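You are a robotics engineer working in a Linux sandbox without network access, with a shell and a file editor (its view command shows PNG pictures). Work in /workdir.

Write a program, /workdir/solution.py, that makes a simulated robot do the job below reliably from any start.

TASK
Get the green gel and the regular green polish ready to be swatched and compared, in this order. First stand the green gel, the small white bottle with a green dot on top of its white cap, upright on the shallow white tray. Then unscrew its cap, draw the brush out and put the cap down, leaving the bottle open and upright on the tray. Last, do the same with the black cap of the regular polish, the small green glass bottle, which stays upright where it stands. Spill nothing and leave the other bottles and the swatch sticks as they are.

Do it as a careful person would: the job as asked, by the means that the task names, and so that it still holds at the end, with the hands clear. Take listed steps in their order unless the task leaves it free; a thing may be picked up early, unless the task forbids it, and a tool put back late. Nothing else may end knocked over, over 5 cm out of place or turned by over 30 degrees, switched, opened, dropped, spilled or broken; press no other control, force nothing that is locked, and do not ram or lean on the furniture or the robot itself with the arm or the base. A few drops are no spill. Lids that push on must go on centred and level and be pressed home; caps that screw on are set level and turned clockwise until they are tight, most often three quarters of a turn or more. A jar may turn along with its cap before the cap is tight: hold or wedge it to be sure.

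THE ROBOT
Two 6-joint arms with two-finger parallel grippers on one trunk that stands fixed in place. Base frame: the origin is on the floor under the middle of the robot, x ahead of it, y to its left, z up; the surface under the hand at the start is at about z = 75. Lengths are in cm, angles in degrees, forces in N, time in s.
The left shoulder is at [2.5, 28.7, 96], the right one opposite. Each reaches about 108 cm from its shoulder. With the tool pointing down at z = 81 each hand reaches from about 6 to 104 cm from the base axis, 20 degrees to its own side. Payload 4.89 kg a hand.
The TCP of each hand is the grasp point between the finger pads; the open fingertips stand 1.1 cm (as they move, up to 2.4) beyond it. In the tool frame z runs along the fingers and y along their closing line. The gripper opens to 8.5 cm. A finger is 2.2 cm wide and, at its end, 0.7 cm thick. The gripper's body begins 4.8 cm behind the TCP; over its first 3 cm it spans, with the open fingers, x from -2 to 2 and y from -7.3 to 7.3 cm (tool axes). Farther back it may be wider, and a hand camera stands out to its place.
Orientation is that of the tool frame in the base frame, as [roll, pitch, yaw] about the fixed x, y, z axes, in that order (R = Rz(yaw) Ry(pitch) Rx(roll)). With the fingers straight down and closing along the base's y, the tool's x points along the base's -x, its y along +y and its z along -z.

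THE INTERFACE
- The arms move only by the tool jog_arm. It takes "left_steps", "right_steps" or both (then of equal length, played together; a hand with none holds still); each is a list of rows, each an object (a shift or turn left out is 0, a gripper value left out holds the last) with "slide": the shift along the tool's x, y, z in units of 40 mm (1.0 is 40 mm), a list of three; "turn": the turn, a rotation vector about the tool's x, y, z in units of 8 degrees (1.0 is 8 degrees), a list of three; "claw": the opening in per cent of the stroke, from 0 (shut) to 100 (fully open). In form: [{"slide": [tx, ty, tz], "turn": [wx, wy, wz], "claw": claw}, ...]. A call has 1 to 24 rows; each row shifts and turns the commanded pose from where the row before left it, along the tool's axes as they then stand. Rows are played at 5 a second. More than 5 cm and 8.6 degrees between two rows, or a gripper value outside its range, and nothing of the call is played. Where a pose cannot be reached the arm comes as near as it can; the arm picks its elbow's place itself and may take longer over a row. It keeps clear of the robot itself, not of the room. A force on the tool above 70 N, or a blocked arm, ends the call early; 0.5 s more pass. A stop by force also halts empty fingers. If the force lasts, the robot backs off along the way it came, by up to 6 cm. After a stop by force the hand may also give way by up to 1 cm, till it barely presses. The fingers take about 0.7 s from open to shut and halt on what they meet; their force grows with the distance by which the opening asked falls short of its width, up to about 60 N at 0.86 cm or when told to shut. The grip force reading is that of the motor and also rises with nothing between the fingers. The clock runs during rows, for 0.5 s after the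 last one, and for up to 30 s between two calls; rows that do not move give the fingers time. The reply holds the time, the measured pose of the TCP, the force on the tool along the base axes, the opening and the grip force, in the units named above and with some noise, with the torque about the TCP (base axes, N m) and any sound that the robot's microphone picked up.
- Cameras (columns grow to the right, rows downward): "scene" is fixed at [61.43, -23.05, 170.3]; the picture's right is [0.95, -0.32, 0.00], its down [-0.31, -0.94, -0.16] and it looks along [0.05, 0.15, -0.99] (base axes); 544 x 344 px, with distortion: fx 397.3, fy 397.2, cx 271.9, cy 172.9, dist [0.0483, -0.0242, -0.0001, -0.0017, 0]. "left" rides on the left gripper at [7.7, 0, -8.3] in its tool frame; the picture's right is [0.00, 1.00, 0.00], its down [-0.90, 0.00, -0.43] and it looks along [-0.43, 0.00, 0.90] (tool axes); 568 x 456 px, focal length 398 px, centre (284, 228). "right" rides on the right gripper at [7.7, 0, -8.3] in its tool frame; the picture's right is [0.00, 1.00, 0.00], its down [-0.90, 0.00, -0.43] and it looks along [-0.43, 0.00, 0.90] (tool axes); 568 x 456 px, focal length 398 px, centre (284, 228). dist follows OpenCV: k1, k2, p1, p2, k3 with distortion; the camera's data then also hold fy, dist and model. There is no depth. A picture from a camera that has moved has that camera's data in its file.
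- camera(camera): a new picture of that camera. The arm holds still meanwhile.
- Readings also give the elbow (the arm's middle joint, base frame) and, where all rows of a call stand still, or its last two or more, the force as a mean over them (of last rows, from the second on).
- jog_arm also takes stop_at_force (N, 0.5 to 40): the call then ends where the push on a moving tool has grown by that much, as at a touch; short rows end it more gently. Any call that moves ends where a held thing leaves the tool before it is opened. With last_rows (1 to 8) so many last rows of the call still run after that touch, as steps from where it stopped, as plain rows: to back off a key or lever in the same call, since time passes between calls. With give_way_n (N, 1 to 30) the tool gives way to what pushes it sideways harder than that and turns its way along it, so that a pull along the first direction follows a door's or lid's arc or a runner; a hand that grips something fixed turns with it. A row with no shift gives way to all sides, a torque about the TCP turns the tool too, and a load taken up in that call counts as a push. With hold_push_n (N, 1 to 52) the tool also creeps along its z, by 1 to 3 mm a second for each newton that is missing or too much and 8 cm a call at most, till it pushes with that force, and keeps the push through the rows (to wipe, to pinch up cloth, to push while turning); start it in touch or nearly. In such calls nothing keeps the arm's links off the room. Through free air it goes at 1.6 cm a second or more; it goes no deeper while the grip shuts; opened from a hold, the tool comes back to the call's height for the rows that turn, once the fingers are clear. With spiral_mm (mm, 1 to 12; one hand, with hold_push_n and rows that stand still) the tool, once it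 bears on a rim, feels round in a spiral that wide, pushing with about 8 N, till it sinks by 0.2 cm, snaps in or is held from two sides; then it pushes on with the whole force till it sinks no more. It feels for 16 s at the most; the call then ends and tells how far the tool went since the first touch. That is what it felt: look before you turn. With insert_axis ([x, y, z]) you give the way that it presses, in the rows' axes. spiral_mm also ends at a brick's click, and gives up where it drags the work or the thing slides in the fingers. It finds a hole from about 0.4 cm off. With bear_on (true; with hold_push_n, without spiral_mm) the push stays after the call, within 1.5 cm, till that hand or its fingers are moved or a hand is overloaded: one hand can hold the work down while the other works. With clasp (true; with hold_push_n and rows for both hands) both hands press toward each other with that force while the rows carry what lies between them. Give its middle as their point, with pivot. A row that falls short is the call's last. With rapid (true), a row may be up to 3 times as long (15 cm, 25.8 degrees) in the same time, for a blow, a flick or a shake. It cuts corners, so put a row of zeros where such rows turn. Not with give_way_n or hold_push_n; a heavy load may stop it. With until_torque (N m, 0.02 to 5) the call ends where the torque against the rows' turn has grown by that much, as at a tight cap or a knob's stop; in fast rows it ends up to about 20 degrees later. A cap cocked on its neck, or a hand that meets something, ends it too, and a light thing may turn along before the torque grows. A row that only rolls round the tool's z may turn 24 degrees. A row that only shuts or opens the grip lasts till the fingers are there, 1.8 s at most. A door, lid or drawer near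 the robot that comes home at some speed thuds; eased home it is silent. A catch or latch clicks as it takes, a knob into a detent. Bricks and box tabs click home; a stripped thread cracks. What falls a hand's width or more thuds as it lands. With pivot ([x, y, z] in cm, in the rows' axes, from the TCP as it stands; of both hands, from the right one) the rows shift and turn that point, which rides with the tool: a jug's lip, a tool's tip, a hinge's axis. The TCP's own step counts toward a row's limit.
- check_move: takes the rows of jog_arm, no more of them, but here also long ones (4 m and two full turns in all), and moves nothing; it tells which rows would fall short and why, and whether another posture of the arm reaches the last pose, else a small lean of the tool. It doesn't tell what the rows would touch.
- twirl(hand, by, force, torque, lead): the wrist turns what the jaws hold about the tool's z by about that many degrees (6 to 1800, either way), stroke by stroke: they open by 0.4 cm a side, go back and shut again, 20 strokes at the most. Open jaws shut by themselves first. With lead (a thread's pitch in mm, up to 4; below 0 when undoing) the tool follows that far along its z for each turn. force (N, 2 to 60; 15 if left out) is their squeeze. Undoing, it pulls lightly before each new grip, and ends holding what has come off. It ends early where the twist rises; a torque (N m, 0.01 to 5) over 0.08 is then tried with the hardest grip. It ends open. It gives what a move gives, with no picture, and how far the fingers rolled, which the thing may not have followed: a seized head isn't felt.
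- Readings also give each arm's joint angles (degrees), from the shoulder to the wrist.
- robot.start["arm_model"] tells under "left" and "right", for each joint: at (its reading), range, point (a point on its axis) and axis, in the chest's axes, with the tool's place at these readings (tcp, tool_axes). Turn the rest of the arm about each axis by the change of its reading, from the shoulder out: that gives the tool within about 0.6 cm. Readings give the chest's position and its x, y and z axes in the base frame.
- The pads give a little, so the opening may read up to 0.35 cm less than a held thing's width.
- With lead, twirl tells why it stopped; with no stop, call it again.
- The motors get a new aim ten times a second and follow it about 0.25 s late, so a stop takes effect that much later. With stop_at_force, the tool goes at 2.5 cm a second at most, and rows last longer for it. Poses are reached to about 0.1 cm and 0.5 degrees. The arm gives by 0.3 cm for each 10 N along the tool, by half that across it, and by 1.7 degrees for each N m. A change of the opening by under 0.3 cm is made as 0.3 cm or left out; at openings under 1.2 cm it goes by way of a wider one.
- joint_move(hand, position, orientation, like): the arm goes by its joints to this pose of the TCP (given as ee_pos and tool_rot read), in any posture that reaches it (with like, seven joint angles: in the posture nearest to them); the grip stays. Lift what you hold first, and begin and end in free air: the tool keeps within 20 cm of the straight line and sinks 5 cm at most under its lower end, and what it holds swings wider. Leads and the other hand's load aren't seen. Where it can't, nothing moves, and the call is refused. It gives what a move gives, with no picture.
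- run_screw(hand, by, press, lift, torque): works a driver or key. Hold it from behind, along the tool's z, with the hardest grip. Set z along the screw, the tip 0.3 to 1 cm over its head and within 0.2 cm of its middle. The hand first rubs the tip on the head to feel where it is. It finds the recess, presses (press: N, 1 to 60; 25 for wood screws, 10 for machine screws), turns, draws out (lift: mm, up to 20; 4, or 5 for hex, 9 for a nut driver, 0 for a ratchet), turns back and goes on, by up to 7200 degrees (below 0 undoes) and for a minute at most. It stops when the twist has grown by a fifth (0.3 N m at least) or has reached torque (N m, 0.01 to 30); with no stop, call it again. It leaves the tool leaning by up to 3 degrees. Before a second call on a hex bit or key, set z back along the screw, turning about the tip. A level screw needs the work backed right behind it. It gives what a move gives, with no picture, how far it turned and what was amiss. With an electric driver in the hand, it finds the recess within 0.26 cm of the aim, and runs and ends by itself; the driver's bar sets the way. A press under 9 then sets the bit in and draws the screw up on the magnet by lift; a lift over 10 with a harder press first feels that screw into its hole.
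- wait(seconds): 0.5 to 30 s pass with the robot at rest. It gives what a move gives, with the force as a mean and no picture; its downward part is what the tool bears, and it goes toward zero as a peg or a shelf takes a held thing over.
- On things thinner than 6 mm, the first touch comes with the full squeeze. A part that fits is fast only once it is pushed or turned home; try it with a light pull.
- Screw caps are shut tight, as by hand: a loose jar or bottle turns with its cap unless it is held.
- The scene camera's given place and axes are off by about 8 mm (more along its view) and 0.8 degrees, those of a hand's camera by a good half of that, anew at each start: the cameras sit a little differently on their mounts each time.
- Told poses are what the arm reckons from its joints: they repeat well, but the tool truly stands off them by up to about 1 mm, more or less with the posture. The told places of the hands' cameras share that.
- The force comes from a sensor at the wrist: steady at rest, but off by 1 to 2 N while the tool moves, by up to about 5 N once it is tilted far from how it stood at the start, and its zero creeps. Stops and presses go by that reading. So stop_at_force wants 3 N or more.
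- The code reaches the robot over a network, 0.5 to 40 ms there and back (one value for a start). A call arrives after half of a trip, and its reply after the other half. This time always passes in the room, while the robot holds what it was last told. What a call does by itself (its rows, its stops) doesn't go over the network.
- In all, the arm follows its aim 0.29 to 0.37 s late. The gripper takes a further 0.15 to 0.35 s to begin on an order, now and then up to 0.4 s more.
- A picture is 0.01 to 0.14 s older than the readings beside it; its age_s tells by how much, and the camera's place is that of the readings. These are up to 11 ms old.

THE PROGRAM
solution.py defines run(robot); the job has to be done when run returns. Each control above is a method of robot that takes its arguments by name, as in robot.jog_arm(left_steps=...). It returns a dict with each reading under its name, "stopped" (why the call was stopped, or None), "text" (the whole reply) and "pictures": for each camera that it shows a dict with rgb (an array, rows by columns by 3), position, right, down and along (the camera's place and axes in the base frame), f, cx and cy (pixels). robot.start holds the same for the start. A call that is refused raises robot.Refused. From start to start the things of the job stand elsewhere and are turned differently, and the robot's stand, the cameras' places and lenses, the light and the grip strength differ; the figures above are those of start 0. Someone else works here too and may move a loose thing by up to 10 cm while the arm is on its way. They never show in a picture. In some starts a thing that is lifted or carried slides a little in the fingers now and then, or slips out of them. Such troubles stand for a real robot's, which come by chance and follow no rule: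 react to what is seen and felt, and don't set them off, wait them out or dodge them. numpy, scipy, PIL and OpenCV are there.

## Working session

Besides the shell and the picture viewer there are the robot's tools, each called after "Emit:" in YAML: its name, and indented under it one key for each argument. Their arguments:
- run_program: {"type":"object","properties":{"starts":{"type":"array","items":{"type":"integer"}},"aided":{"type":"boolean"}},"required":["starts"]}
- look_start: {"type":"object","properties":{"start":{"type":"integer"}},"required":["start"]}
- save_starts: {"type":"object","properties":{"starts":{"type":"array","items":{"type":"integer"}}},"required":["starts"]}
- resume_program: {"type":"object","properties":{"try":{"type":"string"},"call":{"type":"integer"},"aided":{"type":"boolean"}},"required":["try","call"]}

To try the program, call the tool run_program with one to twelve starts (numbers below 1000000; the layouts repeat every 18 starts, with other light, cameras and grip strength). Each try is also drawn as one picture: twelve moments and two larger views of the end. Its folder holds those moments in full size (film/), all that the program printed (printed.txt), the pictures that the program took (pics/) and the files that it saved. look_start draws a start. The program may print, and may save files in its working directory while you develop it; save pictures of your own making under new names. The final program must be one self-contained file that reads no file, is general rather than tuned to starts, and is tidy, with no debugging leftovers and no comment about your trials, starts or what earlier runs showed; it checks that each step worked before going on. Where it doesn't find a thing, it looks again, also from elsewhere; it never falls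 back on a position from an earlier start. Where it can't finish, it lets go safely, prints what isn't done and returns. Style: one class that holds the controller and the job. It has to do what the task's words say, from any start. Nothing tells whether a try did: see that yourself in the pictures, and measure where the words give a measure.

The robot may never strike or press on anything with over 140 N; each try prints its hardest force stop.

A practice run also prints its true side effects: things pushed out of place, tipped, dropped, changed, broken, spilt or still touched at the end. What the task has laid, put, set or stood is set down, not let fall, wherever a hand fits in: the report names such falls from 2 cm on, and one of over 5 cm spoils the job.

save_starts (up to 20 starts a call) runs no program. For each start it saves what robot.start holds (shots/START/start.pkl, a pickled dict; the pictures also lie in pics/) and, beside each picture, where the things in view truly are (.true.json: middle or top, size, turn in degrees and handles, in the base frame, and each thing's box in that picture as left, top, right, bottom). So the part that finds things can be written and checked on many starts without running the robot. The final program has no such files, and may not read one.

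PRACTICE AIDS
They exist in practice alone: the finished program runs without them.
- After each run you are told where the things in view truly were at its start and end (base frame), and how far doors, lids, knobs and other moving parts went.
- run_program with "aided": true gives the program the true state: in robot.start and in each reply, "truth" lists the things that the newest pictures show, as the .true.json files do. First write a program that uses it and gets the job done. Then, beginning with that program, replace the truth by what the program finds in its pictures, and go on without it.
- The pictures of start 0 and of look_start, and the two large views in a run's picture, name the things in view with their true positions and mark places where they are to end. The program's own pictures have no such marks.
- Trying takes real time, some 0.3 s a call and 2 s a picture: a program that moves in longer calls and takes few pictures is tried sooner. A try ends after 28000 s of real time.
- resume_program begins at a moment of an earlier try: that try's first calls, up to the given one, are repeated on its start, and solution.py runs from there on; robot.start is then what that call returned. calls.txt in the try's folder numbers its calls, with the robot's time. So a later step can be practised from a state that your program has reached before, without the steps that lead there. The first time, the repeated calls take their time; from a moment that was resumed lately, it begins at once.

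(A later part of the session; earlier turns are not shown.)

View /workdir/runs/010_start2/film.png

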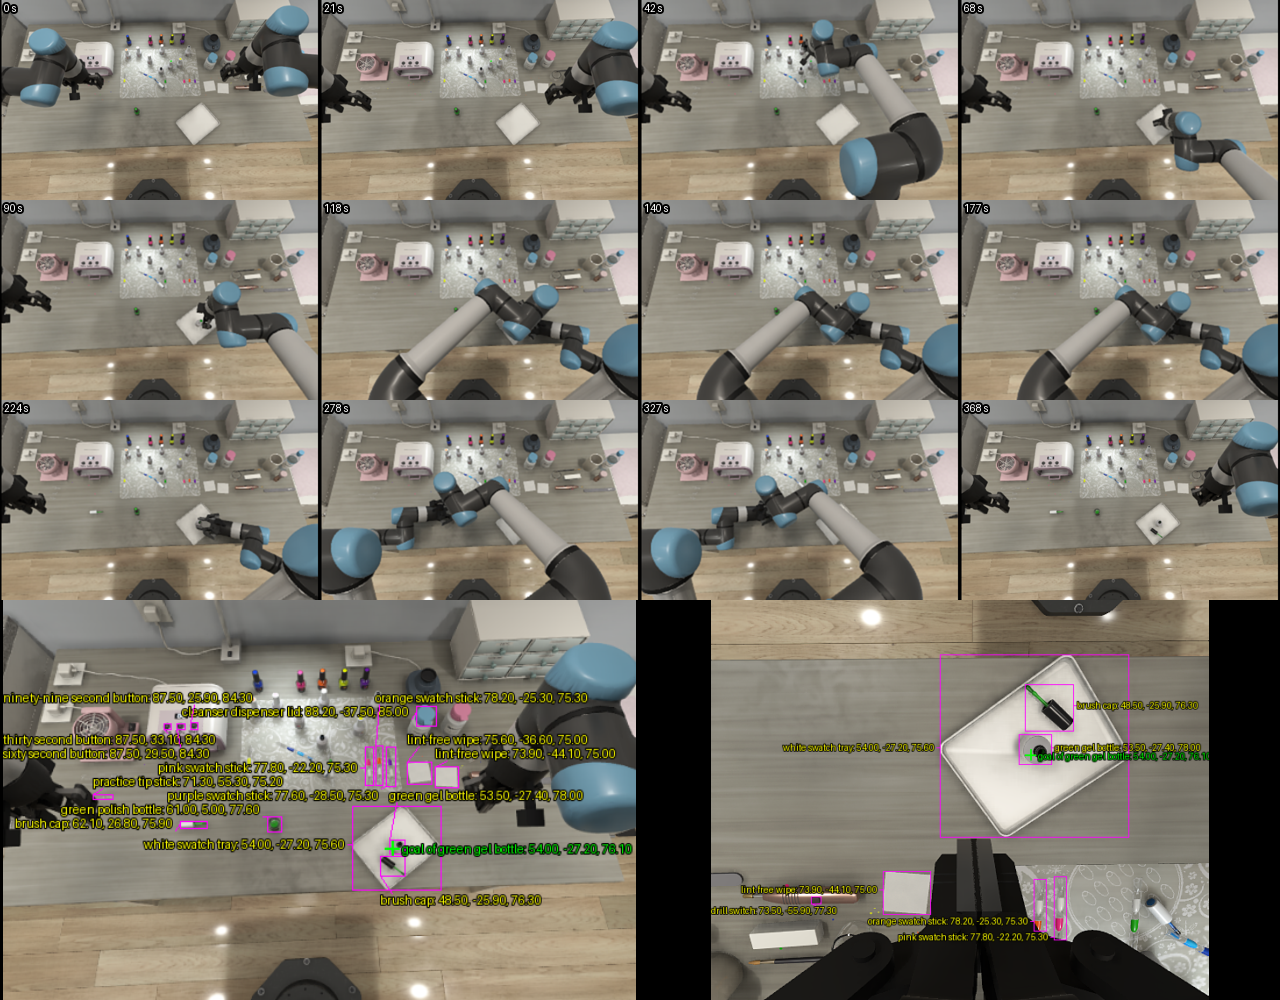

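```bash
cd /workdir && grep -v ' pic ' runs/010_start5/log.txt | grep -v -E 'pull_force|fit_sight|grip\(' | cut -c1-260 | head -60; for s in 1 3 4 6; do echo == $s; grep -E 'TRUE green gel|!!|False|plan_' runs/010_start$s/log.txt | cut -c1-150; done
```

```text
   #1 TRUE green gel bottle ([88.1, -9.6, 77.7], -117.0, 0)
   #1 TRUE white swatch tray ([58.0, -34.1, 75.6], 23.0, 0)
   #1 TRUE green polish bottle ([61.0, 10.0, 77.6], -90.0, 0)
#19 t=21.6 check_tray(({..},{..},{..},{..}),4) -> True [0s]  ([58.39, -33.5],23) 
#19 t=21.6 survey() -> None [27s] {'polish': '[60.86, 10.54, 75.0]'}  
#24 t=28.8 search(gel) -> True [6s] {'polish': '[60.86, 10.54, 75.0]', 'gel': '[88.46, -9.14, 75.05]'}  
#24 t=28.8 plan_pick() -> (right,arr) [0s]   
#40 t=47.6 pinpoint(right,gel,8,arr) -> True [15s] {'polish': '[60.86, 10.54, 75.0]', 'gel': '[88.0, -9.48, 75.05]'}  
#44 t=51.9 still_there(right,gel,0.50) -> True [1s] {'polish': '[60.86, 10.54, 75.0]', 'gel': '[88.0, -9.48, 75.05]'}  
#47 t=57.2 pick_gel() -> right [37s]   
   #48 TRUE green gel bottle ([88.2, -9.5, 80.4], -117.0, 0)
   #50 TRUE green gel bottle ([74.1, -9.5, 80.4], -117.0, 0)
   #52 TRUE green gel bottle ([58.4, -33.5, 80.6], -117.0, 0)
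   #56 !! jog_arm t=74.3 stopped in row 20 (right hand): the force on the tool changed by as much as was asked; the commanded pose now lies on the row's line, as far along as the tool got ["stopped in row 20 (right hand): the force on the tool changed by as mu
   #56 TRUE green gel bottle ([58.5, -33.5, 78.0], -117.0, 0)
#59 t=78.8 carry_gel(right) -> True [43s]   
#64 t=84.1 search(gel) -> True [7s] {'polish': '[60.86, 10.54, 75.0]', 'gel': '[58.58, -33.33, 75.3]'}  
#64 t=84.1 plan_opening(gel) -> (left,10,0) [0s]   
   #68 !! jog_arm t=92.7 None ['left hand out of reach, approached as far as the arm can: row 18 (row 18: the arm would meet the other arm; short by 2.6 cm and 4.0 degrees)']
   #69 !! jog_arm t=93.5 None ['left hand out of reach, approached as far as the arm can: row 1 (row 1: the arm would meet the other arm; short by 0.3 cm and 6.0 degrees)']
   #70 !! jog_arm t=94.3 None ['left hand out of reach, approached as far as the arm can: row 1 (row 1: the arm would meet the other arm; short by 0.1 cm and 6.0 degrees)']
#70 t=94.3 pinpoint(left,gel,8,arr) -> False [8s] {'polish': '[60.86, 10.54, 75.0]', 'gel': '[58.58, -33.33, 75.3]'}  
#70 t=94.3 take_hold(gel) -> None [14s]   
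#75 t=102.0 search(gel) -> True [11s] {'polish': '[60.86, 10.54, 75.0]', 'gel': '[58.58, -33.33, 75.3]'}  
#75 t=102.0 plan_opening(gel) -> (left,10,0) [0s]   
   #79 !! jog_arm t=110.1 None ['left hand out of reach, approached as far as the arm can: row 18 (row 18: the arm would meet the other arm; short by 2.6 cm and 4.0 degrees)']
   #80 !! jog_arm t=111.0 None ['left hand out of reach, approached as far as the arm can: row 1 (row 1: the arm would meet the other arm; short by 0.3 cm and 6.0 degrees)']
   #81 !! jog_arm t=111.8 None ['left hand out of reach, approached as far as the arm can: row 1 (row 1: the arm would meet the other arm; short by 0.1 cm and 6.0 degrees)']
#81 t=111.8 pinpoint(left,gel,8,arr) -> False [7s] {'polish': '[60.86, 10.54, 75.0]', 'gel': '[58.58, -33.33, 75.3]'}  
#81 t=111.8 take_hold(gel) -> None [12s]   
#86 t=119.5 search(gel) -> True [12s] {'polish': '[60.86, 10.54, 75.0]', 'gel': '[58.59, -33.31, 75.3]'}  
#86 t=119.5 plan_opening(gel) -> (left,10,0) [0s]   
   #90 !! jog_arm t=127.7 None ['left hand out of reach, approached as far as the arm can: row 18 (row 18: the arm would meet the other arm; short by 2.7 cm and 5.0 degrees)']
   #91 !! jog_arm t=128.5 None ['left hand out of reach, approached as far as the arm can: row 1 (row 1: the arm would meet the other arm; short by 0.2 cm and 4.0 degrees)']
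   #92 !! jog_arm t=129.3 None ['left hand out of reach, approached as far as the arm can: row 1 (row 1: the arm would meet the other arm; short by 0.1 cm and 6.0 degrees)']
#92 t=129.3 pinpoint(left,gel,8,arr) -> False [8s] {'polish': '[60.86, 10.54, 75.0]', 'gel': '[58.59, -33.31, 75.3]'}  
#92 t=129.3 take_hold(gel) -> None [14s]   
#97 t=137.1 search(gel) -> True [10s] {'polish': '[60.86, 10.54, 75.0]', 'gel': '[58.61, -33.34, 75.3]'}  
#97 t=137.1 plan_opening(gel) -> (left,10,0) [0s]   
   #101 !! jog_arm t=145.2 None ['left hand out of reach, approached as far as the arm can: row 18 (row 18: the arm would meet the other arm; short by 2.7 cm and 5.0 degrees)']
   #102 !! jog_arm t=146.1 None ['left hand out of reach, approached as far as the arm can: row 1 (row 1: the arm would meet the other arm; short by 0.2 cm and 5.0 degrees)']
   #103 !! jog_arm t=146.9 None ['left hand out of reach, approached as far as the arm can: row 1 (row 1: the arm would meet the other arm; short by 0.1 cm and 6.0 degrees)']
#103 t=146.9 pinpoint(left,gel,8,arr) -> False [9s] {'polish': '[60.86, 10.54, 75.0]', 'gel': '[58.61, -33.34, 75.3]'}  
#103 t=146.9 take_hold(gel) -> None [13s]   
#108 t=154.6 search(gel) -> True [8s] {'polish': '[60.86, 10.54, 75.0]', 'gel': '[58.6, -33.31, 75.3]'}  
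#108 t=154.6 plan_opening(gel) -> (left,10,0) [0s]   
   #112 !! jog_arm t=162.7 None ['left hand out of reach, approached as far as the arm can: row 18 (row 18: the arm would meet the other arm; short by 2.6 cm and 4.0 degrees)']
   #113 !! jog_arm t=163.6 None ['left hand out of reach, approached as far as the arm can: row 1 (row 1: the arm would meet the other arm; short by 0.2 cm and 5.0 degrees)']
   #114 !! jog_arm t=164.4 None ['left hand out of reach, approached as far as the arm can: row 1 (row 1: the arm would meet the other arm; short by 0.1 cm and 6.0 degrees)']
#114 t=164.4 pinpoint(left,gel,8,arr) -> False [6s] {'polish': '[60.86, 10.54, 75.0]', 'gel': '[58.6, -33.31, 75.3]'}  
#114 t=164.4 take_hold(gel) -> None [10s]   
mounts [0.0, 0.0, 0.0, 0.0, 0.0, 0.0] [-0.13, -0.19, 0.0, 0.06, -0.04, -0.0]
== 1
   #1 TRUE green gel bottle ([98.1, -4.6, 77.7], -117.0, 0)
#24 t=29.1 plan_pick() -> (right,arr) [0s]   
   #48 TRUE green gel bottle ([98.2, -4.6, 80.3], -117.0, 1)
   #50 TRUE green gel bottle ([84.1, -4.7, 80.4], -117.0, 1)
   #52 TRUE green gel bottle ([67.9, -1.0, 80.7], -117.0, 1)
   #56 !! jog_arm t=72.8 stopped in row 20 (right hand): the force on the tool changed by as much as was asked; the commanded pose now lies on the row
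   #56 TRUE green gel bottle ([67.9, -1.0, 78.0], -117.0, 0)
#64 t=83.6 plan_opening(gel) -> (right,90,0) [0s]   
   #101 TRUE green gel bottle ([67.9, -1.0, 78.2], -118.0, 0)
   #102 TRUE green gel bottle ([68.0, -1.0, 78.0], -118.0, 0)
   #107 TRUE green gel bottle ([67.9, -1.0, 78.2], -118.0, 0)
   #108 TRUE green gel bottle ([68.0, -1.0, 78.0], -118.0, 0)
   #119 TRUE green gel bottle ([67.9, -1.0, 78.2], -118.0, 0)
   #120 TRUE green gel bottle ([68.0, -1.0, 78.0], -118.0, 0)
   #125 TRUE green gel bottle ([67.9, -1.0, 78.2], -118.0, 0)
   #126 TRUE green gel bottle ([68.0, -1.0, 78.0], -119.0, 0)
   #131 TRUE green gel bottle ([68.0, -1.0, 78.2], -119.0, 0)
   #132 TRUE green gel bottle ([68.0, -1.0, 78.0], -119.0, 0)
#142 t=206.4 plan_laying(left,gel) -> ([64.0, 36.0, 75.0],([64.91, 39.38, 77.82],arr),([67.88, -1.06, 90.38, -0.1, 0.1, -90.0],[67.88, -1.06, 90.38, -
#162 t=241.0 plan_opening(polish) -> (left,-80,0) [0s]   
#234 t=351.8 plan_laying(right,polish) -> ([64.0, -22.0, 75.0],([64.0, -25.5, 77.82],arr),([70.86, 14.84, 90.05, -0.21, 0.06, 100.0],[70.86, 14.84, 90
== 3
   #1 TRUE green gel bottle ([98.1, -4.6, 77.7], -117.0, 0)
#24 t=29.8 plan_pick() -> (right,arr) [0s]   
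   #48 TRUE green gel bottle ([98.1, -4.5, 80.4], -117.0, 1)
   #50 TRUE green gel bottle ([84.1, -4.5, 80.5], -117.0, 1)
   #52 TRUE green gel bottle ([63.2, -6.6, 80.7], -117.0, 1)
   #56 !! jog_arm t=75.5 stopped in row 21 (right hand): the force on the tool changed by as much as was asked; the commanded pose now lies on the row
   #56 TRUE green gel bottle ([63.1, -6.7, 78.0], -117.0, 1)
#64 t=86.5 plan_opening(gel) -> (right,90,0) [0s]   
   #107 TRUE green gel bottle ([63.1, -6.7, 78.2], -117.0, 0)
   #108 TRUE green gel bottle ([63.1, -6.7, 78.0], -117.0, 0)
   #113 TRUE green gel bottle ([63.1, -6.7, 78.2], -117.0, 0)
   #114 TRUE green gel bottle ([63.1, -6.7, 78.0], -117.0, 0)
   #119 TRUE green gel bottle ([63.2, -6.7, 78.2], -117.0, 0)
   #120 TRUE green gel bottle ([63.1, -6.7, 78.0], -117.0, 0)
   #126 TRUE green gel bottle ([63.1, -6.7, 78.2], -117.0, 0)
   #127 TRUE green gel bottle ([63.1, -6.7, 78.0], -117.0, 0)
#137 t=206.6 plan_laying(left,gel) -> ([64.0, 36.0, 75.0],([64.91, 39.38, 77.82],arr),([63.22, -6.74, 90.22, -0.0, 0.1, -89.8],[63.22, -6.74, 90.22, -
#157 t=243.7 plan_opening(polish) -> (left,-80,0) [0s]   
#229 t=358.4 plan_laying(right,polish) -> ([68.0, -22.0, 75.0],([68.0, -25.5, 77.82],arr),([71.01, 15.16, 90.0, -0.16, -0.23, 100.2],[71.01, 15.16, 90
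== 4
   #1 TRUE green gel bottle ([98.1, -4.6, 77.7], -117.0, 0)
#24 t=29.5 plan_pick() -> (right,arr) [0s]   
   #48 TRUE green gel bottle ([98.2, -4.6, 80.3], -117.0, 0)
   #50 TRUE green gel bottle ([84.0, -4.5, 80.4], -117.0, 0)
   #52 TRUE green gel bottle ([62.6, -15.3, 80.6], -117.0, 0)
   #56 !! jog_arm t=75.9 stopped in row 20 (right hand): the force on the tool changed by as much as was asked; the commanded pose now lies on the row
   #56 TRUE green gel bottle ([62.7, -15.3, 78.0], -117.0, 0)
#64 t=86.7 plan_opening(gel) -> (right,80,0) [0s]   
   #101 TRUE green gel bottle ([62.7, -15.2, 78.2], -117.0, 0)
   #102 TRUE green gel bottle ([62.7, -15.2, 78.0], -117.0, 0)
   #107 TRUE green gel bottle ([62.7, -15.2, 78.2], -117.0, 0)
   #108 TRUE green gel bottle ([62.7, -15.2, 78.0], -117.0, 0)
#136 t=202.2 plan_laying(left,gel) -> ([64.0, 36.0, 75.0],([64.91, 39.38, 77.82],arr),([62.6, -15.21, 90.2, 0.17, 0.38, -99.7],[62.6, -15.21, 90.2, 0.
#156 t=239.8 plan_opening(polish) -> (left,-80,0) [0s]   
#228 t=355.2 plan_laying(right,polish) -> ([60.0, 12.0, 75.0],([61.75, 8.97, 77.82],arr),([70.94, 14.84, 90.0, -0.39, -0.07, 100.0],[70.94, 14.84, 90.
== 6
   #1 TRUE green gel bottle ([93.1, -9.6, 77.7], -117.0, 0)
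#24 t=29.9 plan_pick() -> (right,arr) [0s]   
   #48 TRUE green gel bottle ([93.2, -9.6, 80.4], -117.0, 1)
   #50 TRUE green gel bottle ([79.2, -9.6, 80.3], -117.0, 1)
   #52 TRUE green gel bottle ([58.5, -26.4, 80.6], -117.0, 1)
   #56 !! jog_arm t=75.8 stopped in row 20 (right hand): the force on the tool changed by as much as was asked; the commanded pose now lies on the row
   #56 TRUE green gel bottle ([58.5, -26.4, 78.0], -117.0, 1)
#64 t=85.8 plan_opening(gel) -> (right,80,0) [0s]   
   #125 TRUE green gel bottle ([58.6, -26.3, 78.1], -117.0, 0)
#136 t=199.8 plan_laying(left,gel) -> ([58.0, 30.0, 75.0],([58.0, 33.5, 77.82],arr),([58.53, -26.22, 90.24, -0.21, -0.06, -100.0],[58.53, -26.22, 90.2
   #137 TRUE green gel bottle ([58.5, -26.4, 78.0], -117.0, 0)
#156 t=238.7 plan_opening(polish) -> (left,-80,0) [0s]   
#228 t=352.0 plan_laying(right,polish) -> ([58.0, -42.0, 75.0],([56.25, -45.03, 77.82],arr),([65.95, 9.8, 90.02, -0.51, 0.01, 100.3],[65.95, 9.8, 90.0
```

```bash
cd /workdir && sed -n 226,232p runs/010_start2/calls.txt | cut -c1-300; grep '#229' runs/010_start2/log.txt
```

```text
226 344.3 s jog_arm
227 344.4 s camera
228 345.6 s jog_arm
229 349.2 s jog_arm
230 350.5 s jog_arm
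231 354.5 s jog_arm
232 356.1 s jog_arm
   #229 !! jog_arm t=349.2 stopped in row 12 (right hand): the held thing left the tool; the commanded pose is now the measured one ['heard: thud', 'stopped in row 12 (right hand): the held thing left the tool; the commanded pose is now the measured one']
   #229 TRUE brush cap ([48.5, -25.9, 76.3], -40.0, 91)
```

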